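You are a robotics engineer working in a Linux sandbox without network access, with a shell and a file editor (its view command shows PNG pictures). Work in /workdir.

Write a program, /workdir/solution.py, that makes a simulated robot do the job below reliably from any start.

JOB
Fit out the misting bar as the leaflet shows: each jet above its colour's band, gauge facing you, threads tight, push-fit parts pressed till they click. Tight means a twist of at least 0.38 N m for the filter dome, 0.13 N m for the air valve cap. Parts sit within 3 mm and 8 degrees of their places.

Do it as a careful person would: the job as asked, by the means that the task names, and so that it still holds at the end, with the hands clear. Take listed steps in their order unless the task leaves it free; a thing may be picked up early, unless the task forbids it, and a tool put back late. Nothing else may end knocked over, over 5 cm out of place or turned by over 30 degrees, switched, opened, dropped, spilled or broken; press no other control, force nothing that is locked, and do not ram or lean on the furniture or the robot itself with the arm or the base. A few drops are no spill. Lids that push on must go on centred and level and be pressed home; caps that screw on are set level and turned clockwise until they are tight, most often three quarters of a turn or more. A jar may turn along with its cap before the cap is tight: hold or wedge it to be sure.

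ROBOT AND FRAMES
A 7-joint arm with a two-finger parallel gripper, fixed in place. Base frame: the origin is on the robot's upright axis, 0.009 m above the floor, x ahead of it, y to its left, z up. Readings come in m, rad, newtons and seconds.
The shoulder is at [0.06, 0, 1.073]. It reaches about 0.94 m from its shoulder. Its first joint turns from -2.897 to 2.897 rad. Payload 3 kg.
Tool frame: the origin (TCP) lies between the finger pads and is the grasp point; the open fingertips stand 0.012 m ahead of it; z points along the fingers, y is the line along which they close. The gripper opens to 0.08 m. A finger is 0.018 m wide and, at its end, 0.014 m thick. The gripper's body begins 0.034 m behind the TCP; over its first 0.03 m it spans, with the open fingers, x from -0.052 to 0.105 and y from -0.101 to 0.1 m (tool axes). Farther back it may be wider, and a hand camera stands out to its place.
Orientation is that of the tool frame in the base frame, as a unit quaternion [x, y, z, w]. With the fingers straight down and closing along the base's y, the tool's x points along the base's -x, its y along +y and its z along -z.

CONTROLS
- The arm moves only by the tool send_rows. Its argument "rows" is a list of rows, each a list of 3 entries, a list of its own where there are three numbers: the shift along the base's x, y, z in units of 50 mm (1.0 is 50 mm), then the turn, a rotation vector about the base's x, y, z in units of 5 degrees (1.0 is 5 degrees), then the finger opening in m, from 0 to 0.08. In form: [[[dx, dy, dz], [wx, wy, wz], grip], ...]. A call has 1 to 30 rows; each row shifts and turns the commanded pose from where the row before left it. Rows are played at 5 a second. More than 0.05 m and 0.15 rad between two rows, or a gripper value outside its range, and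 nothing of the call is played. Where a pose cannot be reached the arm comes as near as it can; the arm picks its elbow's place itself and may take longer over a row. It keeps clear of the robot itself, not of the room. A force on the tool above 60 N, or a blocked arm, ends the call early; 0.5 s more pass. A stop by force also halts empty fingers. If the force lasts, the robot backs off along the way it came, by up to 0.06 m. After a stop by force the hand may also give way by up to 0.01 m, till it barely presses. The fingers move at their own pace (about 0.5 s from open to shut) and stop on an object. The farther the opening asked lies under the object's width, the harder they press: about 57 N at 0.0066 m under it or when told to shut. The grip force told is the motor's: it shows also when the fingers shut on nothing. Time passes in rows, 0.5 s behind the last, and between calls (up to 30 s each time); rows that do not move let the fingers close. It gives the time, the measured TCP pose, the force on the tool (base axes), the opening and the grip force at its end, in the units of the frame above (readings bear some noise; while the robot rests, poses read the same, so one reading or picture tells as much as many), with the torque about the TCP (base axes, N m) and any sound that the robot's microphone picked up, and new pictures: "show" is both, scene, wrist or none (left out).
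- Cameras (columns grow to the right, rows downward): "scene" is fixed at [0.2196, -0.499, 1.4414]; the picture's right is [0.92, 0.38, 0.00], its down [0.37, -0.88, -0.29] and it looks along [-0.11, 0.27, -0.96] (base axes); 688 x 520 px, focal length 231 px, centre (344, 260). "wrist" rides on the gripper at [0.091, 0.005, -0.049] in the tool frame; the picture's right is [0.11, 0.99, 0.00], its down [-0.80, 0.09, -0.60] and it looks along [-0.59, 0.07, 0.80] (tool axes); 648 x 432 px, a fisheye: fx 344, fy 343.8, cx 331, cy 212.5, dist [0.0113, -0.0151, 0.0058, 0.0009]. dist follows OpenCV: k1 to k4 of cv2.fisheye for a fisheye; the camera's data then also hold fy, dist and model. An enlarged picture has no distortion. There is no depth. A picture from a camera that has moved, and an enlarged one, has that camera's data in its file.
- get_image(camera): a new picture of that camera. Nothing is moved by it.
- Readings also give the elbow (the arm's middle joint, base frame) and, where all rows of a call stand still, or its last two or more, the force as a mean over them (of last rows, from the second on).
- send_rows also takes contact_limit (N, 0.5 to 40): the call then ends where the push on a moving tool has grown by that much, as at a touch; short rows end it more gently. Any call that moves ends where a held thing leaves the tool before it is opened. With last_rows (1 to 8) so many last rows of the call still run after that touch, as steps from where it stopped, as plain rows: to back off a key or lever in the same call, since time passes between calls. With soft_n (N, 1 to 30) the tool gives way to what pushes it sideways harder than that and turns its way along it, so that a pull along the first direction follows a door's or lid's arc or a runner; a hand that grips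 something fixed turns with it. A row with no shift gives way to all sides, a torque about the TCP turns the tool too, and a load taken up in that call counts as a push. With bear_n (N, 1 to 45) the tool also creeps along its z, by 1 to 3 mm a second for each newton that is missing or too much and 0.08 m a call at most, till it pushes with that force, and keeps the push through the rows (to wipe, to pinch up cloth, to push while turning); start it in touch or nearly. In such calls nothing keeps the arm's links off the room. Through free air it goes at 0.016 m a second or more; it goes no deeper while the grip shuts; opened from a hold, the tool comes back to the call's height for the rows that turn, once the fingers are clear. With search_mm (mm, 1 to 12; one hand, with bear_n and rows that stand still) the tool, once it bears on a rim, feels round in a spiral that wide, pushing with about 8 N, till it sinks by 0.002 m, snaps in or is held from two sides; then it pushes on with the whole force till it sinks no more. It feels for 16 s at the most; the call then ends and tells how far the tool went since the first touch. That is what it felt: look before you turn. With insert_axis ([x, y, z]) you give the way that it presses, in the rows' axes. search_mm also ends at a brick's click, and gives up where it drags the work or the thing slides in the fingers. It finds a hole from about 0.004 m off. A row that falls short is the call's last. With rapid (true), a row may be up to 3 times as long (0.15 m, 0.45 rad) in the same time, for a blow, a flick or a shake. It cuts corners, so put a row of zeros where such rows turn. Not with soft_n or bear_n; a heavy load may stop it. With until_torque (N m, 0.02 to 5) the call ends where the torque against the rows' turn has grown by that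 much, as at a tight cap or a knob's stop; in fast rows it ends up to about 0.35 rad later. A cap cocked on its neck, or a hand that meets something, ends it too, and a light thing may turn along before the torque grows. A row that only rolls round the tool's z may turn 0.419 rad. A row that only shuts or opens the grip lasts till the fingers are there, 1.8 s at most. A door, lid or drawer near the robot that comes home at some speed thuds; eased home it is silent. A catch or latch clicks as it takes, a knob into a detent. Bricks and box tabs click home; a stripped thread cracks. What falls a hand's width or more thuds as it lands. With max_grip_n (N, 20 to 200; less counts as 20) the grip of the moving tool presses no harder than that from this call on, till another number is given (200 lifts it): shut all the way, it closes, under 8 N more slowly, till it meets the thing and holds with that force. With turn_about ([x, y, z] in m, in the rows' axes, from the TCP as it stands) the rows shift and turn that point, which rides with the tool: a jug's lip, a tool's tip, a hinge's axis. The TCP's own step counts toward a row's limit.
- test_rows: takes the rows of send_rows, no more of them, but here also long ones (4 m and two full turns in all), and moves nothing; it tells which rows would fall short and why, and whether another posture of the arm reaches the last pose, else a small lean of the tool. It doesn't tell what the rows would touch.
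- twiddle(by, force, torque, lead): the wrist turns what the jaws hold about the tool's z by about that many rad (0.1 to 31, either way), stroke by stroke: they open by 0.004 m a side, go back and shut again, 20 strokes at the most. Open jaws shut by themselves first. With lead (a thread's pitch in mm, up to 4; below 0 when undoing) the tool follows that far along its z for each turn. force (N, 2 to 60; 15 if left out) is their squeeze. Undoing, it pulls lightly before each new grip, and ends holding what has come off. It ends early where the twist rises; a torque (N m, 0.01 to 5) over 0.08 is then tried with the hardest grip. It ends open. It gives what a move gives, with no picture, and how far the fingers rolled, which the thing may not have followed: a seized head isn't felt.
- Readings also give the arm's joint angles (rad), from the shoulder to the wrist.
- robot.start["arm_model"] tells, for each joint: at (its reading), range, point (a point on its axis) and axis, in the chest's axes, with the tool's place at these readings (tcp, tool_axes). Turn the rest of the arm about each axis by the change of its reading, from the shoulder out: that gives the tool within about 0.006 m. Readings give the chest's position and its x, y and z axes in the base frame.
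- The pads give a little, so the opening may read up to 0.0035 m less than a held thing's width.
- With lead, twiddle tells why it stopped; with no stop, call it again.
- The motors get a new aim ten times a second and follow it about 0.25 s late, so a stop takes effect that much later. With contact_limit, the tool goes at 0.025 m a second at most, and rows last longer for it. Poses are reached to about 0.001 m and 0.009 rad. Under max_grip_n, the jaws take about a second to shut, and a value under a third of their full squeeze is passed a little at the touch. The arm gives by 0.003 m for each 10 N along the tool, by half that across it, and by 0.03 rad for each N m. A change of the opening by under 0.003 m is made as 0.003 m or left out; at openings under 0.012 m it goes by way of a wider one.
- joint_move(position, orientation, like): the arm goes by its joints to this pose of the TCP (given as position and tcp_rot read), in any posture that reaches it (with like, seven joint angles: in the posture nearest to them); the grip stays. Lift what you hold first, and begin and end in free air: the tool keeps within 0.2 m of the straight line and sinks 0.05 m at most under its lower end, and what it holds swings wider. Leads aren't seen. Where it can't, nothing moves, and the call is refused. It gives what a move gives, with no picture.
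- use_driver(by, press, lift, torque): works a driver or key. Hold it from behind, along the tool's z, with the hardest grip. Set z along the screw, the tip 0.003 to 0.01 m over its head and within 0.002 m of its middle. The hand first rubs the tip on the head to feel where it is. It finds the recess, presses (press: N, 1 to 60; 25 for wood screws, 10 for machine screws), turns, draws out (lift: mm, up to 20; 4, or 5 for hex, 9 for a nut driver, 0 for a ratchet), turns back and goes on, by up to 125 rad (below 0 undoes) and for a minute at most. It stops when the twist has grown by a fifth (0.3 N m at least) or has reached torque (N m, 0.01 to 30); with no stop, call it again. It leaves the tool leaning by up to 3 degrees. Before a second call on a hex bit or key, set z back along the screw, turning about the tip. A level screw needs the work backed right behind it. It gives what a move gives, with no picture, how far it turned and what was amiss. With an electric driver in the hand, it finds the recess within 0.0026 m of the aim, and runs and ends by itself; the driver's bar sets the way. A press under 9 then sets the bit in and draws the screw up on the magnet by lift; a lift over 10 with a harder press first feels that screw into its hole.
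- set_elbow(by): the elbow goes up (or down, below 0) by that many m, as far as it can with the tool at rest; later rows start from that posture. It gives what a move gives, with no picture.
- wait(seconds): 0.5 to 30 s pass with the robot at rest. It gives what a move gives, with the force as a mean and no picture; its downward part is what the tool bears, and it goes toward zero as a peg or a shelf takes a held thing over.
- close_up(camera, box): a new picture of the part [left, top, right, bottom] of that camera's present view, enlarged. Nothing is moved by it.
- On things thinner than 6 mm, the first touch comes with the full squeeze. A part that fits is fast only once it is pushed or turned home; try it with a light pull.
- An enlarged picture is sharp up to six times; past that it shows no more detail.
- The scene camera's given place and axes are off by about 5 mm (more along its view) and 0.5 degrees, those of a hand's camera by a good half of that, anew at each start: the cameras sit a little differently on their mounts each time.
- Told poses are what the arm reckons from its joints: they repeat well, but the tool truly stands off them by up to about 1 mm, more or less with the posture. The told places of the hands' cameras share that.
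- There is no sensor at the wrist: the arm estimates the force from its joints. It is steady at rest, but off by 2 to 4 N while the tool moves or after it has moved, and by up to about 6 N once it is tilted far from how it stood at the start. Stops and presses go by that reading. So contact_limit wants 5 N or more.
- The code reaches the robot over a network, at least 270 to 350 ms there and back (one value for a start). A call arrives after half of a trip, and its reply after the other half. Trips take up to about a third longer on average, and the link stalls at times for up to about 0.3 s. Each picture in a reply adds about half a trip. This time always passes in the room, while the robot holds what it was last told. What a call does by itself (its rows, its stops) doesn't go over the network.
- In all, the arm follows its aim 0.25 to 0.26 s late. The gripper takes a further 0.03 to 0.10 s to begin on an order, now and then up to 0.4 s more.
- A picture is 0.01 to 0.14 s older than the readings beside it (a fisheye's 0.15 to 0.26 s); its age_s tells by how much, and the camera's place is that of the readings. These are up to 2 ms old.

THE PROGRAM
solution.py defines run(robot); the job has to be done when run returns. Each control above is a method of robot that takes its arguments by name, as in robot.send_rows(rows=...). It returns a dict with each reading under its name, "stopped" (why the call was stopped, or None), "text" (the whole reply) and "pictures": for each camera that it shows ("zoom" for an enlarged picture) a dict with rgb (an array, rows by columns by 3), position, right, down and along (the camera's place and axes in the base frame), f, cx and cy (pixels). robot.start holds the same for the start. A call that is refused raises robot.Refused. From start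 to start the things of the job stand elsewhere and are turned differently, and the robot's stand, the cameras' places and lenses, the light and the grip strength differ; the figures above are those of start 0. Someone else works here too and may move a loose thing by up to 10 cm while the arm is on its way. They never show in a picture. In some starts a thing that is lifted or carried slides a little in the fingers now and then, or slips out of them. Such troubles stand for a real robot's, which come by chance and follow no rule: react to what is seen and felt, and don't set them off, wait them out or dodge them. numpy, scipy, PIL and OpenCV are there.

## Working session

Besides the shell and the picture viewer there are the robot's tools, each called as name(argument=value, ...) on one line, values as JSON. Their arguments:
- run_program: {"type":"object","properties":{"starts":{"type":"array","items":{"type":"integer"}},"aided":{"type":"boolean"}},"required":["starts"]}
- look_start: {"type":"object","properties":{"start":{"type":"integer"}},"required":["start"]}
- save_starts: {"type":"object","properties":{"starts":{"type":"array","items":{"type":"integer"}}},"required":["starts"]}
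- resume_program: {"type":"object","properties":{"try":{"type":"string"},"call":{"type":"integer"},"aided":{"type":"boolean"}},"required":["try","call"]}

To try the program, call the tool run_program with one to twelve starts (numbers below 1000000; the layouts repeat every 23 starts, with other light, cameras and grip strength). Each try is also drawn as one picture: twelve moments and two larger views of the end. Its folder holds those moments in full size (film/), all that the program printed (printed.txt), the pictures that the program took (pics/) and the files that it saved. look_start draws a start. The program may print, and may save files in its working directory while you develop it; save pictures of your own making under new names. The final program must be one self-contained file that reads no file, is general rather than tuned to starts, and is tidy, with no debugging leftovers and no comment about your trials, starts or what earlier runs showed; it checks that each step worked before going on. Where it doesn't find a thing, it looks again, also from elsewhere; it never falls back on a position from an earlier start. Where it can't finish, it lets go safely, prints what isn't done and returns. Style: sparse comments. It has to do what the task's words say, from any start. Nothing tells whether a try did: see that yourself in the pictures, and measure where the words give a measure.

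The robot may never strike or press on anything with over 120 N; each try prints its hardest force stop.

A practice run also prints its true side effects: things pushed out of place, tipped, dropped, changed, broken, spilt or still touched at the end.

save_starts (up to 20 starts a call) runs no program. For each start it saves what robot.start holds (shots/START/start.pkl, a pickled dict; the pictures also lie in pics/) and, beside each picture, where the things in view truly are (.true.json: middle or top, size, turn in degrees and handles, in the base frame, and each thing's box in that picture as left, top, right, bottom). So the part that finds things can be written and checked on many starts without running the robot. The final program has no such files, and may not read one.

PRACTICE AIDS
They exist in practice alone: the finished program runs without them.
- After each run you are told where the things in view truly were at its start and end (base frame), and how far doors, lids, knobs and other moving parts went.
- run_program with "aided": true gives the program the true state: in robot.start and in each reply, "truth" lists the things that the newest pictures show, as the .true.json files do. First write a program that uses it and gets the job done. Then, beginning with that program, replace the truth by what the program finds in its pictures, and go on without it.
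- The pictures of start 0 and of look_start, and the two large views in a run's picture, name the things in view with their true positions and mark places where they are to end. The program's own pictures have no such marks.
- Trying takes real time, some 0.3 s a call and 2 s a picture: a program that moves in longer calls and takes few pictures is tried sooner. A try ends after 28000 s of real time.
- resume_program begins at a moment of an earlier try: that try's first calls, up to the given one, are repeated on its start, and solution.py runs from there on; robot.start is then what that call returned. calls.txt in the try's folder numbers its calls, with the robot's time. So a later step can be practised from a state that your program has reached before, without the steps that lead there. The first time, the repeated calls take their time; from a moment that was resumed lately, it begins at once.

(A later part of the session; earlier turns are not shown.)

```bash
cd /workdir; wc -l src/*.py
```

```text
    86 src/a_geom.py
    99 src/b_lathe.py
   229 src/c_view.py
    84 src/d_models.py
    89 src/e_bar.py
   442 src/f_bench.py
   198 src/g_arm.py
   308 src/h_plan.py
   546 src/i_job.py
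  2081 total
```

```bash
cd /workdir; cat src/g_arm.py
```

```text
# ---------------------------------------------------------------- the arm

FINGERS_DOWN = np.diag([-1.0, 1.0, -1.0])


class Setback(Exception):
    """A step did not work out; it may be tried again."""


class OutOfReach(Setback):
    """The joints could not follow."""


def hand_down(yaw, pitch=0.0):
    """Fingers down with the camera looking along yaw; a positive pitch swings the fingers that way too."""
    return turn(UP * yaw) @ turn(-EY * pitch) @ FINGERS_DOWN


class Arm:
    def __init__(self, robot):
        self.robot = robot
        start, model = robot.start, robot.start["arm_model"]
        chest = Pose(start["chest position"], np.array(start["chest axes"]).T)
        self.rest = np.array(model["at"])
        self.limits = np.array(model["range"])
        self.pivots, self.axes = chest(model["point"]), unit(np.array(model["axis"]) @ chest.R.T)
        self.rest_tool = chest * Pose(model["tcp"], np.array(model["tool_axes"]).T)
        self.shoulder = self.pivots[0]
        self.clicked, self.slipped_at = False, None
        self.note(start)
        self.aim, self.opening = self.tool, min(self.width, 0.08)
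        self.mount = np.zeros(6)
        self.lens = robot.get_image(camera="wrist")["pictures"]["wrist"]
        self.eye = self.tool.inv() * View(self.lens).told

    def note(self, reply):
        self.tool = Pose(reply["position"], Rotation.from_quat(reply["tcp_rot"]).as_matrix())
        self.joints = np.array(reply["joint angles"])
        self.force = np.array(reply["ft_force"])
        self.width, self.squeeze = reply["gripper_width"], reply["grip_force"]
        self.clicked |= any(sound in str(reply.get("heard")) for sound in ("snap", "click"))
        return reply

    def bearing(self, point):
        return azimuth(point - self.shoulder)

    def split(self, pose):
        """A tool pose's roll from the arm's own direction, and its tilt as a rotation vector in the arm's axes."""
        R = turn(-UP * self.bearing(pose.p)) @ pose.R
        tilt = swing(-UP, R[:, 2])
        middle = -self.limits[6].mean()
        return wrap(azimuth(-(tilt.T @ R)[:, 0]) - middle) + middle, rotvec(tilt)

    def between(self, a, b):
        """Poses from a to b, turning the way round that the wrist allows."""
        (roll_a, tilt_a), (roll_b, tilt_b) = self.split(a), self.split(b)
        sweep = abs(roll_b - roll_a) + norm(tilt_b - tilt_a) + abs(wrap(self.bearing(b.p) - self.bearing(a.p)))
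        count = int(max(norm(b.p - a.p) / 0.03, sweep / 0.14)) + 1
        poses = []
        for u in np.arange(1, count + 1) / count:
            p = a.p + u * (b.p - a.p)
            poses.append(Pose(p, turn(UP * self.bearing(p)) @ turn(tilt_a + u * (tilt_b - tilt_a))
                              @ hand_down(roll_a + u * (roll_b - roll_a))))
        return poses

    def forward(self, q):
        link, pivots, axes = Pose(), [], []
        for pivot, axis, change in zip(self.pivots, self.axes, q - self.rest):
            pivots.append(link(pivot))
            axes.append(link.R @ axis)
            R = turn(axis * change)
            link = link * Pose(pivot - R @ pivot, R)
        return link * self.rest_tool, np.array(pivots), np.array(axes)

    def solve(self, pose):
        """Joint angles for a tool pose with the elbow up and some room to every limit, or None."""
        wrist, shoulder = self.rest_tool.local(self.pivots[5]), pose.local(self.shoulder)
        links = np.linalg.norm(np.diff(self.pivots[[1, 3, 5]], axis=0), axis=1)
        if np.hypot(norm(shoulder[:2]) - norm(wrist[:2]), shoulder[2] - wrist[2]) > links.sum() - 3 * MM:
            return None
        q = np.array([self.bearing(pose.p), 0.6, 0, 1.7, 0, 0.85, -self.split(pose)[0]])
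        low, high = self.limits[:, 0] + 0.1, self.limits[:, 1] - 0.1
        low[3], high[3] = 0.55, 2.8
        weight = np.array([1, 1, 0.35, 1, 0.7, 1, 1])
        for _ in range(30):
            q = np.clip(q, low, high)
            tool, pivots, axes = self.forward(q)
            error = np.concatenate([pose.p - tool.p, 0.3 * rotvec(pose.R @ tool.R.T)])
            if norm(error) < 0.5 * MM:
                return q
            J = np.vstack([np.cross(axes, tool.p - pivots).T, 0.3 * axes.T])
            free = weight
            for _ in range(2):
                step = free ** 2 * (J.T @ np.linalg.solve(J * free ** 2 @ J.T + 1e-5 * np.eye(6), error))
                free = np.where((q + step < low) & (q <= low) | (q + step > high) & (q >= high), 0, free)
            q = q + step * min(1, 0.5 / np.abs(step).max())
        return None

    def waypoints(self, poses, stride):
        points = [self.aim]
        for pose in poses:
            last = points[-1]
            shift, swivel = pose.p - last.p, rotvec(pose.R @ last.R.T)
            count = int(max(norm(shift) / stride, norm(swivel) / 0.14) * 0.999) + 1
            points += [Pose(last.p + u * shift, turn(u * swivel) @ last.R) for u in np.arange(1, count + 1) / count]
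        return points[1:]

    def move(self, *poses, stride=0.035, settle=1, **options):
        """Goes through the poses; returns why it was stopped on the way, or None."""
        ahead = self.waypoints(poses + poses[-1:] * settle, stride)
        while ahead:
            leg = ahead[:30]
            rows = [[((b.p - a.p) / 0.05).tolist(), (np.degrees(rotvec(b.R @ a.R.T)) / 5).tolist(), self.opening]
                    for a, b in zip([self.aim] + leg, leg)]
            stopped = self.note(self.robot.send_rows(rows=rows, **options))["stopped"]
            if ahead[30:] and norm(self.tool.p - leg[-1].p) > 0.02:
                stopped = stopped or "short"
            self.aim = self.tool if stopped else leg[-1]
            if not stopped:
                ahead = ahead[30:]
            elif "left the tool" in stopped:  # the next look at the fingers tells whether it is really gone
                self.slipped_at = self.tool.p
                reached = np.argmin([norm(pose.p - self.tool.p) + 0.1 * norm(pose.R - self.tool.R) for pose in leg])
                ahead = self.waypoints(ahead[reached + 1:], stride)
            else:
                return stopped
        return None

    def go(self, *poses, stride=0.035):
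        """Moves through free air."""
        far = norm(poses[-1].p - self.tool.p) > 8 * MM
        stopped = self.move(*poses, stride=stride, settle=2)
        miss, twist = self.tool.p - self.aim.p, rotvec(self.tool.R @ self.aim.R.T)
        if far:
            share = 1.0 if norm(miss) > MM else 0.4
            self.aim = Pose(self.aim.p + share * miss, turn(twist * (1.0 if norm(twist) > 0.012 else 0.4)) @ self.aim.R)
        if stopped or norm(miss) > 0.015 or norm(twist) > 0.1:
            self.aim = self.tool
            raise Setback(stopped) if stopped not in (None, "short") else OutOfReach("the arm does not get there")

    def raise_elbow(self):
        """The elbow drifts sideways and down as the hand turns; this brings it back up."""
        _, pivots, _ = self.forward(self.joints)
        if abs((pivots[3] - self.shoulder) @ unit(np.cross(pivots[5] - self.shoulder, UP))) > 0.1:
            self.note(self.robot.set_elbow(by=0.3))

    def ease_wrist(self, clear):
        """Tips the hand till the wrist has its usual bend again, keeping each pose at the height clear(pose) or above."""
        low, high = [-0.8, 0.6, self.limits[6, 0] + 1.3], [0.8, np.inf, self.limits[6, 1] - 1.3]
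        for _ in range(40):
            q, self.aim = self.joints, self.tool
            step = np.r_[q[:4], np.clip(q[4:], low, high)] - q
            if np.abs(step).max() < 0.2:
                return
            step[5] *= q[5] < 0.35 or abs(q[4]) < 1
            pose = Pose(self.tool.p, self.forward(q + np.clip(step, -0.14, 0.14))[0].R)
            if self.move(pose.shifted(UP * max(clear(pose) - pose.p[2], 0)), stride=0.02):
                raise Setback("the wrist does not come free")

    def grip(self, opening, force=200):
        self.opening = float(np.clip(opening, 0, 0.08))
        self.move(self.aim, max_grip_n=force)
        return self.width

    def mean_squeeze(self):
        return np.mean([self.note(self.robot.wait(seconds=0.5))["grip_force"] for _ in range(3)])

    def twiddle(self, **how):
        stopped = self.note(self.robot.twiddle(**how))["stopped"]
        self.aim, self.opening = self.tool, min(self.width, 0.08)
        return stopped

    def camera(self, tool=None):
        """The hand camera as it would stand with the tool at that pose."""
        view = View(self.lens, tool or self.tool, opening=self.width)
        view.told = view.tool * self.eye
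        view.remount(self.mount)
        return view

    def aimed_at(self, point, R, distance, ahead=0.0):
        """The tool pose that has the point in the middle of the picture, or that angle further from the fingers."""
        eye = self.camera(Pose(R=R)).cam
        return Pose(point - eye.p - distance * turn(R[:, 1] * ahead) @ eye.axis, R)

    def overview(self):
        return View(self.robot.get_image(camera="scene")["pictures"]["scene"])

    def picture(self):
        return View(self.robot.get_image(camera="wrist")["pictures"]["wrist"], self.tool, self.mount, self.width)

    def close_up(self, point, radius):
        view = self.camera()
        half = np.clip(np.arctan(radius / norm(point - view.cam.p)) * view.f[0], 50, view.size[1] / 2)
        middle = np.clip(view.project(point), half, view.size - half)
        box = [int(round(x)) for x in (*(middle - half), *(middle + half))]
        return View(self.robot.close_up(camera="wrist", box=box)["pictures"]["zoom"], self.tool, self.mount, self.width)
```

```bash
cd /workdir; cat src/i_job.py
```

```text
# ---------------------------------------------------------------- the job

TILES = [(x, -0.17) for x in (0.42, 0.18, -0.06, -0.3)] + [(x, 0.03) for x in (-0.3, -0.06, 0.18, 0.42)]
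ATTEMPTS = 12
TIGHT = {"cap": 0.35, "dome": 0.8}
HARDEST_PRESS = 53
SEATED = 2.5 * MM


class Job:
    def __init__(self, robot):
        self.arm = Arm(robot)
        self.troubles = (Setback, robot.Refused)
        self.bench = self.held = self.hold = self.span = None
        self.slots = []

    # ---- getting about

    def planner(self, *but):
        return Planner(self.arm, self.bench, self.bench.solids(*but))

    def travel(self, goal, opening=None):
        """Goes up, across and down, just high enough to pass over everything."""
        def clear(pose):
            return pose.p[2] + relief.lift(pose(points), WIDE) + 0.018

        def cross():
            path = [arm.aim] + arm.between(arm.aim, goal)
            level = max(map(clear, path))
            path = [pose.shifted(UP * max(level - pose.p[2], 0)) for pose in path]
            if opening is not None:
                if level > arm.aim.p[2] + 0.012:
                    arm.go(path[0])
                arm.opening = opening
            arm.go(path[0], *path, path[-1], goal, stride=0.035 if not self.held else 0.008 if self.held.kind == "ring" else 0.018)

        arm, relief = self.arm, self.planner().relief
        points = hand_points(round(max(arm.width, 0) / MM))
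        if self.held:
            points = np.concatenate([points, self.hold(self.held.shape.points)])
        elif opening is not None:
            points = np.concatenate([points, hand_points(round(opening / MM))])
        try:
            cross()
        except OutOfReach:
            arm.ease_wrist(clear)
            arm.raise_elbow()
            cross()
        if goal.axis[2] < -0.9 and not self.held:
            arm.raise_elbow()

    def withdraw(self):
        """Takes the hand up and back, clear of everything."""
        bearing = self.arm.bearing(self.bench.bar.p)
        place = self.arm.shoulder * [1, 1, 0] + heading(bearing) * 0.48 + UP * (self.bench.level + 0.33)
        self.travel(Pose(place, hand_down(bearing)))

    def viewpoint(self, point, distance, roll, pitch):
        arm, planner = self.arm, self.planner()
        tools = (arm.aimed_at(point, hand_down(arm.bearing(point) + roll, pitch), distance, 0.1)
                 for pitch in np.arange(pitch, 0.8, 0.1))
        return next((tool for tool in tools if planner.relief.hand_lift(tool, 0.08, WIDE) < -0.02 and planner.reaches(tool)), None)

    def look_at(self, point, distance, radius, roll=0.0, pitch=-0.5):
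        tool = self.viewpoint(point, distance, roll, pitch)
        if not tool:
            return []
        self.travel(tool, 0.08)
        return [self.arm.close_up(point, radius)]

    def share_seen(self, part, tool):
        return Match(self.arm.camera(tool), part.shape, part.pose, MM, self.bench.around(part, part.pose.p)).share

    # ---- finding things

    def spot(self):
        """Brings the hand over the bar, and returns roughly where that is."""
        arm = self.arm
        best = max(spot_bar(arm.overview()), spot_bar(arm.picture()), key=lambda b: b[0])
        for roll in (0.8, -0.8):
            if best[0] < 0.22:
                arm.go(*arm.between(arm.aim, Pose(arm.aim.p, hand_down(arm.bearing(arm.aim.p) + roll))))
                best = max(best, spot_bar(arm.picture()), key=lambda b: b[0])
        if best[1] is None:
            raise Setback("the misting bar is not in sight")
        goal = arm.aimed_at(best[1]([0.06, 0, 0.03]), hand_down(azimuth(best[1].R[:, 1]), -0.1), 0.36, 0.15)
        arm.go(*arm.between(arm.aim, goal))
        return spot_bar(arm.picture())[1] or best[1]

    def find_bar(self):
        """Measures the bar from several sides, which also tells how the camera sits on the hand."""
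        arm = self.arm
        arm.grip(0)
        notch = arm.close_up(arm.tool(UP * 3 * MM), 0.018)
        arm.opening = 0.08
        rough = self.spot()
        sightings = [s for x in (-0.03, 0.16) for s in sight_ports(arm.close_up(rough([x, 0, 0.05]), 0.14), rough, 1.0, 0.026)]
        if len(sightings) < 4:
            raise Setback("the ports of the misting bar are not in sight")
        bar, scale, arm.mount, _ = solve_bar(sightings, rough)
        views = []
        for x, yaw, pitch, ahead in ((0.03, 0, -0.15, 0), (0.1, 1.3, 0, 0), (0.1, -1.3, 0, 0), (0.16, 0, 0.5, 0.35)):
            point = bar([x, 0, PORT_TOP * MM])
            tool = arm.aimed_at(point, hand_down(azimuth(bar.R[:, 1]) + yaw, pitch), 0.195, ahead)
            tool.p[2] = max(tool.p[2], bar.p[2] + 0.15)
            if arm.solve(tool) is not None:
                arm.go(*arm.between(arm.aim, tool))
                views.append(arm.close_up(point, 0.06))
                sightings += sight_ports(views[-1], bar, scale, 0.02)
                bar, scale, arm.mount, _ = solve_bar(sightings, rough)
        notch.remount(arm.mount)
        bar, scale, arm.mount, misses = solve_bar(sightings + sight_notch(notch), rough)
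        if (misses < MM).sum() < 8 or not views:
            raise Setback("the misting bar could not be measured")
        self.bench = Bench(bar, scale, views)
        self.slots = self.bench.slots()

    def tour(self, roll=0.0):
        return [view for x, y in TILES for view in self.look_at(self.bench.bar([x, y, 0]), 0.42, 0.2, roll)]

    def survey(self):
        bench, views = self.bench, self.tour()
        bench.map_top(views)
        bench.search(views)
        if not all(part.pose for part in bench.parts):
            bench.search(self.tour(0.8))
        bench.map_holders(views)

    def seek(self, part, slot):
        """Looks for a part that is not where it was: there first, then all over the bench."""
        bench = self.bench
        if part.last is not None and norm((part.last - slot.mouth)[:2]) < 0.04:
            for view in self.look_at(slot.seat(part.shape.middle), 0.22, part.shape.reach + 0.016, pitch=0):
                part.pose = bench.in_mouth(view, part, slot.seat)
        for roll in 0.04 * part.setbacks + np.array([0, -0.9, 0.9]):
            if part.last is not None and not part.pose:
                bench.search(self.look_at(np.array([*part.last[:2], bench.level]), 0.33, 0.15, roll))
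            if not part.pose:
                bench.review(self.tour(roll))
        if not part.pose:
            part.setbacks += 3
            bench.refuted.clear()
            raise Setback(f"the {part.name} is not to be found")

    def sight(self, part, slot=None, view=None):
        """A close look at a part that should be about where it was left, or in that slot."""
        bench, pose = self.bench, part.pose
        seat = slot and Pose(slot.seat.p, swing(pose.axis, UP) @ pose.R)
        part.last = (seat or pose)(part.shape.middle)
        view = view or self.arm.close_up(part.last, part.shape.reach + 0.016)
        part.pose = (seat and bench.in_mouth(view, part, seat)) or bench.confirm(view, part, pose)
        if not part.pose:
            bench.refuted.append((part.kind, part.last))
            raise Setback(f"the {part.name} is not where it was expected")
        if part.kind == "gauge":
            bench.find_dial([view], part)

    def inspect(self, part):
        """Goes to where the part shows well, and takes a close look."""
        middle, first = part.pose(part.shape.middle), 0.3 * (part.setbacks % 3 - 1)
        tools = [tool for roll in (0, 0.9, -0.9, 2.2, 3.1) if (tool := self.viewpoint(middle, 0.24, first + roll, -0.1))]
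        if tools:
            self.travel(max(tools, key=lambda tool: min(self.share_seen(part, tool), 0.8)), 0.08)
            self.sight(part)

    # ---- handling

    def take(self, part, choose):
        """Grips the part as choose(planner) says, and returns the rest of what that says."""
        arm, looked = self.arm, False
        for _ in range(4):
            plan = choose(self.planner(part))
            if not plan:
                self.inspect(part)
                raise Setback(f"there is no room to grip the {part.name}")
            grasp, rest = plan
            hover = grasp.tool.shifted(UP * (0.03 + 0.6 * part.shape.reach))
            if looked and norm(rotvec(hover.R @ arm.tool.R.T)) < 0.35 and norm(hover.p - arm.tool.p) < 0.025:
                break
            if looked or self.share_seen(part, hover) > 0.45:
                part.shunned.append(grasp.tool)
                self.travel(hover, max(grasp.opening, 0.045))
                part.shunned.pop()
                if self.share_seen(part, hover) > 0.45:
                    self.sight(part)
            else:
                self.inspect(part)
            looked = True
        part.shunned.append(grasp.tool)
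        self.close_on(part, grasp.tool, grasp.opening, grasp.width, grasp.force)
        part.shunned.clear()
        self.held, self.hold, self.span = part, grasp.hold, arm.width
        part.pose, part.handled, part.cornered, part.efforts, arm.slipped_at = None, True, False, 0, None
        if arm.move(arm.aim.shifted(UP * 0.024), stride=0.003 if part.kind == "ring" else 0.005, contact_limit=40):
            raise Setback(f"the {part.name} does not come up")
        if part.kind == "ring" or arm.slipped_at is not None:
            self.check_hold()
        return rest

    def close_on(self, part, tool, opening, width, force):
        arm = self.arm
        self.descend(tool, opening)
        if part.kind == "ring" and width > part.shape.radius:
            return self.pinch_lightly(2 * part.shape.radius)
        if not 0.3 * width < arm.grip(0, force) < width + 0.008:
            raise Setback(f"the fingers did not get the {part.name}")

    def descend(self, tool, opening):
        arm = self.arm
        arm.opening = opening
        arm.go(tool.shifted(UP * max(arm.aim.p[2] - tool.p[2] - 0.012, 0.01)))
        if arm.move(tool, stride=0.005, contact_limit=9) and arm.tool.p[2] > tool.p[2] + 2 * MM:
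            raise Setback("the fingers met something on their way down")

    def pinch_lightly(self, width):
        """A ring squeezed with more than a touch buckles and springs out. The jaws go by whole millimetres,
        so the hand turns between tries till it finds a diameter that suits them."""
        arm, tool, aim = self.arm, self.arm.aim, round(width / MM)
        for k in range(40):
            arm.grip(width + 5 * MM)
            arm.move(tool * Pose(R=turn(UP * 0.22 * np.sin(0.45 * (k // 2)))))
            arm.grip(aim * MM)
            squeeze = arm.mean_squeeze() if 0.25 < arm.squeeze < 2 else arm.squeeze
            if 0.55 - 0.006 * k < squeeze < 1 + 0.02 * k:
                return
            aim += 1 if squeeze > 1 else -1
        raise Setback("the fingers did not get the ring")

    def drag(self, part):
        """Slides a low part out of a corner with a fingertip on top of it; tells whether that was possible."""
        arm = self.arm
        self.inspect(part)
        plan = self.planner(part).drag(part)
        if not plan:
            return False
        tool, opening, shift = plan
        self.travel(tool.shifted(UP * 0.03), opening)
        arm.move(tool.shifted(-UP * 5 * MM), stride=0.002, contact_limit=6)
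        for _ in range(5):
            if arm.force[2] < 7:
                arm.move(arm.aim.shifted(-UP * 2 * MM))
        arm.move(arm.aim.shifted(shift), stride=0.003, contact_limit=20)
        part.pose = part.pose.shifted((arm.tool.p - tool.p) * [1, 1, 0])
        arm.go(arm.aim.shifted(UP * 0.045), stride=0.012)
        self.inspect(part)
        return True

    def make_room(self, part):
        """Frees a part that can't be gripped, by moving a neighbour or by sliding it."""
        self.inspect(part)
        if self.planner(part).ease(part) < np.inf:
            return
        near = [p for p in self.bench.parts if p.pose and p is not part and not p.fitted and p.kind != "ring"]
        for other in sorted(near, key=lambda p: norm(p.pose.p - part.pose.p))[:3]:
            if self.planner(part, other).ease(part) < np.inf and self.planner(other).ease(other) < np.inf:
                return self.move_away(other, 0.25 * unit((other.pose.p - part.pose.p) * [1, 1, 0]))
        if not self.drag(part):
            part.cornered = True
            raise Setback(f"there is no room to grip the {part.name}")

    def move_away(self, part, away=0):
        slot, later = self.future(part)
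        self.set_down(self.take(part, lambda planner: planner.detour(part, slot, later, away)))

    def check_hold(self):
        """Looks how the part sits in the fingers."""
        arm, part = self.arm, self.held
        pose, found = arm.tool * self.hold, None
        if arm.width > self.span / 4:
            found = self.bench.in_fingers(arm.close_up(pose(part.shape.middle), part.shape.reach + 0.01), part, pose, arm.squeeze < 5)
        if found:
            self.hold = arm.tool.inv() * found
        elif arm.width > self.span / 4 and arm.squeeze > 5:
            raise Setback(f"the {part.name} sits askew in the fingers")
        else:
            self.write_off()
            raise Setback(f"the {part.name} has slipped out of the fingers")

    def write_off(self):
        arm = self.arm
        self.held.last, self.held = arm.tool.p if arm.slipped_at is None else arm.slipped_at, None

    def let_go(self):
        arm = self.arm
        arm.grip(arm.width + 0.01)
        if self.held:
            self.held.pose, self.held = arm.tool * self.hold, None
        arm.go(arm.aim.shifted(UP * 0.045), stride=0.012)

    def set_down(self, rest, look=True):
        arm, part = self.arm, self.held
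        tool = rest * self.hold.inv()
        self.travel(tool.shifted(UP * 0.02))
        if look:
            self.check_hold()
        arm.move(tool, stride=0.003, contact_limit=7)
        self.let_go()
        part.pose = rest

    def sight_mouth(self, slot):
        """How far the mouth lies off its expected place, as the hand's camera has it now."""
        arm, (shape, pose) = self.arm, slot.host
        view = arm.close_up(slot.mouth - UP * 5 * MM, shape.radius + 0.012)
        others = [(s, p) for s, p in self.bench.solids() if norm(p.p - slot.mouth) < 0.1 and s is not shape]
        others.append((self.held.shape, arm.tool * self.hold))
        found = fit([view], shape, pose, [1.2 * MM, 1.2 * MM, 0.5 * MM, 1e-4, 1e-4, 1e-4], others, (3 * MM,) + FINE)
        return found.p - pose.p

    def insert(self, slot):
        """Carries the held part to its place and lowers it in."""
        arm, planner, fixing, tries = self.arm, self.planner(), HANDLING[slot.kind].fixing, 0
        above = UP * (slot.depth + 0.007 + (50 * self.bench.mm if slot.kind == "dome" else 0))
        for _ in range(8):
            seat = planner.seating(slot, self.hold, arm.width)
            if not seat or tries == 3:
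                break
            hover = seat.shifted(above) * self.hold.inv()
            if norm(rotvec(hover.R @ arm.tool.R.T)) < 0.4 and norm((hover.p - arm.tool.p)[:2]) < 0.02:
                arm.go(arm.aim.shifted(UP * max(hover.p[2] - arm.aim.p[2], 0)), hover, stride=0.01)
            else:
                self.travel(hover)
            self.check_hold()
            if angle((arm.tool * self.hold).axis, UP) > 0.12:
                continue
            tries += 1
            home = seat.shifted(self.sight_mouth(slot)) * self.hold.inv()
            short = self.stop_short(slot, home, planner)
            rests_at = {"thread": slot.depth - 1.2 * MM * (1 + (slot.kind == "cap")), "click": max(3 * MM, short + MM),
                        "loose": short + 1.5 * MM}[fixing]
            arm.go(home.shifted(above - UP * 3 * MM))
            self.lower(home.shifted(UP * short), home.p[2] + rests_at)
            if arm.tool.p[2] < home.p[2] + rests_at + (2.5 if fixing == "thread" else 1) * MM:
                return
        raise Setback(f"the {slot.name} does not go into its place")

    def stop_short(self, slot, home, planner):
        if HANDLING[slot.kind].fixing == "loose":
            return max(planner.relief.hand_lift(home, self.arm.width + 2 * MM, SNUG) + 0.5 * MM, 0)
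        return 3 * MM if slot.kind == "gauge" else 0

    def lower(self, lowest, height):
        """Lowers the held part; if the tool stops above that height, rubs the part round on the rim till it sinks."""
        arm, twist = self.arm, 0.22 * (self.held.kind == "cartridge")
        arm.move(lowest, stride=0.003, contact_limit=8)
        caught = np.inf
        while height < arm.tool.p[2] < caught - 1.2 * MM:
            caught = arm.tool.p[2]
            pressed = Pose([*lowest.p[:2], caught - 2.5 * MM], lowest.R)
            for k in range(24):
                rubbed = pressed.turned(turn(UP * twist * np.sin(0.7 * k)), (pressed * self.hold).p)
                arm.move(rubbed.shifted(heading(k * np.pi / 3) * (1.7 + 0.1 * k) * MM))
                if arm.tool.p[2] < caught - 1.3 * MM:
                    lowest = Pose([*arm.tool.p[:2], lowest.p[2]], rubbed.R)
                    break
            arm.move(Pose([*lowest.p[:2], arm.tool.p[2]], lowest.R))
            arm.move(lowest, stride=0.003, contact_limit=10)

    def press_home(self):
        """Presses the held part down, harder step by step, till it clicks."""
        arm = self.arm
        way = -UP - 0.18 * heading(arm.bearing(arm.tool.p))  # a loaded arm gives outward as well as upward
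        lowest = arm.tool.p[2] - 6 * MM
        for _ in range(20):
            if arm.clicked or norm(arm.force) > HARDEST_PRESS or arm.tool.p[2] < lowest:
                break
            firm = {"max_grip_n": 200} if self.held.kind == "jet" and norm(arm.force) > 20 else {}
            if arm.move(arm.aim.shifted(way * (5 if norm(arm.force) < 38 else 2) * MM), stride=0.0025, **firm):
                break
        arm.move(arm.tool, stride=0.005)
        return arm.clicked

    def settle_ring(self, ring, slot):
        """Centres a ring that hangs on the rim of the neck between the fingers, and slides it down with their tips."""
        arm, planner, width = self.arm, self.planner(ring), 2 * ring.shape.radius
        tools = [Pose(slot.seat.p + UP * 13 * MM, hand_down(arm.bearing(slot.mouth) + k * np.pi / 12)) for k in range(-6, 7)]
        tools = [tool for tool in tools if planner.relief.hand_lift(tool, 0.08, ROOMY) < 0 and planner.reaches(tool)]
        if not tools:
            raise Setback("there is no room to centre the ring")
        off = ring.pose.p - slot.seat.p + 0.01 * ring.pose.axis
        for side in (np.cross(off, UP), off):
            tool = max(tools, key=lambda tool: abs(tool.R[:, 1] @ side))
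            self.travel(tool.shifted(UP * 0.04), 0.08)
            self.descend(tool, 0.08)
            for spare in (8, 4.5, 1):
                arm.grip(width + spare * MM)
            if side is off and ring.pose.axis[2] < 0.99:  # it is wedged askew, so one pad eases its low side up
                inward = tool.shifted(-unit(ring.pose.axis * [1, 1, 0]) * 3.5 * MM)
                for pose in (inward, inward.shifted(UP * 7 * MM), tool.shifted(UP * 7 * MM)):
                    arm.move(pose, stride=0.002)
            self.let_go()
        arm.grip(46 * self.bench.mm)
        arm.move(tool.shifted(UP * ring.shape.height), stride=0.004, contact_limit=6)
        self.let_go()

    def screw(self, part, slot):
        arm = self.arm
        grip, bearing = part.pose.p + UP * (HANDLING[part.kind].grip * self.bench.mm + PAD_NOTCH[2]), arm.bearing(slot.mouth)
        leans = (Pose(grip, hand_down(bearing, pitch)) for pitch in np.arange(0, 0.2, 0.01))
        tool = next((tool for tool in leans if arm.solve(tool.shifted(heading(bearing) * 4 * MM)) is not None), None)
        if not tool:
            raise Setback(f"the {part.name} is too far off to be turned")
        width = 2 * part.shape.radius
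        self.travel(tool.shifted(UP * 0.05), width + 0.014)
        self.close_on(part, tool, width + 0.014, width, HANDLING[part.kind].force)
        stopped = arm.twiddle(by=20, force=35, lead=2.5, torque=TIGHT[part.kind])
        self.let_go()
        return "torque" in (stopped or "")

    def advance(self, part, slot):
        """Takes the part one step toward its place."""
        arm, fixing = self.arm, HANDLING[part.kind].fixing
        if not part.pose:
            self.seek(part, slot)
        fast = fixing == "loose"
        if fixing == "thread" and slot.rise(part.pose) < np.inf:
            if part.efforts and slot.rise(part.pose) > 2 * SEATED:  # the thread has not taken
                part.setbacks += 3
                return self.move_away(part)
            fast = self.screw(part, slot)
            part.efforts += 1
        elif fixing == "loose" and slot.rise(part.pose) < SEATED:
            part.fitted = True
            return
        elif part.kind == "ring" and norm(part.pose.p - slot.mouth) < 0.011 and part.efforts < 4:
            part.efforts += 1
            self.settle_ring(part, slot)
        elif self.planner(part).ease(part) == np.inf:
            return self.make_room(part)
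        else:
            rest = self.take(part, lambda planner: planner.next_move(part, slot))
            if rest:
                return self.set_down(rest)
            arm.clicked = False
            self.insert(slot)
            facing = part.kind != "gauge" or angle((arm.tool * self.hold).R[:, 1], slot.seat.R[:, 1]) < 0.06
            if fixing == "click" and facing:
                fast = self.press_home()
                if not fast:
                    self.check_hold()
                    if norm(((arm.tool * self.hold).p - slot.mouth)[:2]) > 7 * MM:
                        raise Setback(f"the {part.name} has missed its place")
            self.let_go()
        self.sight(part, slot)
        if fast and part.kind == "gauge":
            self.bench.find_dial(self.look_at(part.pose(GAUGE_CENTRE * MM), 0.22, 0.05, pitch=0.1), part)
            fast = angle(part.pose.R[:, 1], slot.seat.R[:, 1]) < np.radians(6)
        part.fitted = fast and slot.rise(part.pose) < SEATED

    def recover(self):
        """Gets the hand free and empty again after a setback."""
        arm = self.arm
        if self.held and arm.width < self.span / 4:
            self.write_off()
        part = self.held
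        arm.move(arm.tool, stride=0.005)
        if not part:
            arm.grip(arm.width + 0.01 * (arm.squeeze > 0.5))
        if arm.tool.p[2] < self.bench.level + 0.22 and arm.move(arm.aim.shifted(UP * 0.032), stride=0.005, contact_limit=20):
            arm.move(arm.tool, stride=0.005)
            return self.let_go()
        if part:
            self.set_down(self.planner().way_out(part, self.hold), look=False)

    def future(self, part):
        """The part's slot, and a planner for the time when the slots before that are filled."""
        index = max(i for i, slot in enumerate(self.slots) if slot.name == part.name)
        earlier = self.slots[:index]
        gone = [p for p in self.bench.parts if p.name != part.name and any(slot.name == p.name for slot in earlier)]
        seated = [(self.bench.shapes[slot.kind], slot.seat.shifted(UP * 5 * MM)) for slot in earlier]
        return self.slots[index], Planner(self.arm, self.bench, self.bench.solids(part, *gone) + seated)

    def move_out(self, turn_of):
        """Moves out the parts that would be boxed in by the time of their turn."""
        for part in self.bench.parts:
            for _ in range(5):
                if part.fitted or not part.pose or part.name == turn_of.name or part.pose is part.safe_at:
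                    break
                slot, later = self.future(part)
                then = np.inf if part.cornered else later.ease(part)
                if then < 1.2:
                    part.safe_at = part.pose
                elif self.planner(part).ease(part) < then - 0.4:
                    self.attempt(lambda: self.move_away(part))
                elif then == np.inf and self.planner(part).drag(part):
                    self.attempt(lambda: self.drag(part))
                elif then < np.inf or part.cornered:
                    break
                else:
                    part.cornered = True
                if not part.pose and not self.held:
                    self.attempt(lambda: self.seek(part, slot))

    def attempt(self, step):
        """Tells whether the step went through; if it didn't, the hand is got free and empty."""
        for count, action in enumerate([step] + [self.recover] * 3):
            try:
                action()
                return count == 0
            except self.troubles as trouble:
                print(trouble)
        return False

    def fill(self, slot):
        def effort(part):
            return part.setbacks + (min(self.planner(part).ease(part), 4) + norm(part.pose.p - slot.seat.p) if part.pose else 5)

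        self.move_out(slot)
        spare = [part for part in self.bench.parts if part.name == slot.name and not part.fitted]
        part = spare[0]
        for _ in range(2 * ATTEMPTS):
            place = part.pose.p if part.pose else part.last
            if spare[1:] and (place is None or norm((place - slot.mouth)[:2]) > 0.02 or part.setbacks > 3):
                part = min(spare, key=effort)
            if part.setbacks > ATTEMPTS or self.held:
                break
            if not self.attempt(lambda: self.advance(part, slot)):
                part.setbacks += 1
                if part.setbacks % 3 == 0 and not self.held:
                    self.attempt(lambda: self.bench.review(self.tour()))
            if part.fitted:
                return True
        return False

    def do(self):
        """Fills the slots in their order; returns the names of those that are left."""
        for tries_left in (2, 1, 0):
            try:
                self.find_bar()
                self.survey()
                break
            except self.troubles as trouble:
                print(trouble)
                if not tries_left:
                    return ["every part"]
        left = list(self.slots)
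        while left and self.fill(left[0]):
            left.pop(0)
        if self.held:
            self.attempt(self.recover)
        self.attempt(self.withdraw)
        return [slot.name for slot in left]


def run(robot):
    left = Job(robot).do()
    print("Not fitted: " + ", ".join(left) if left else "The misting bar is fitted out.")
```

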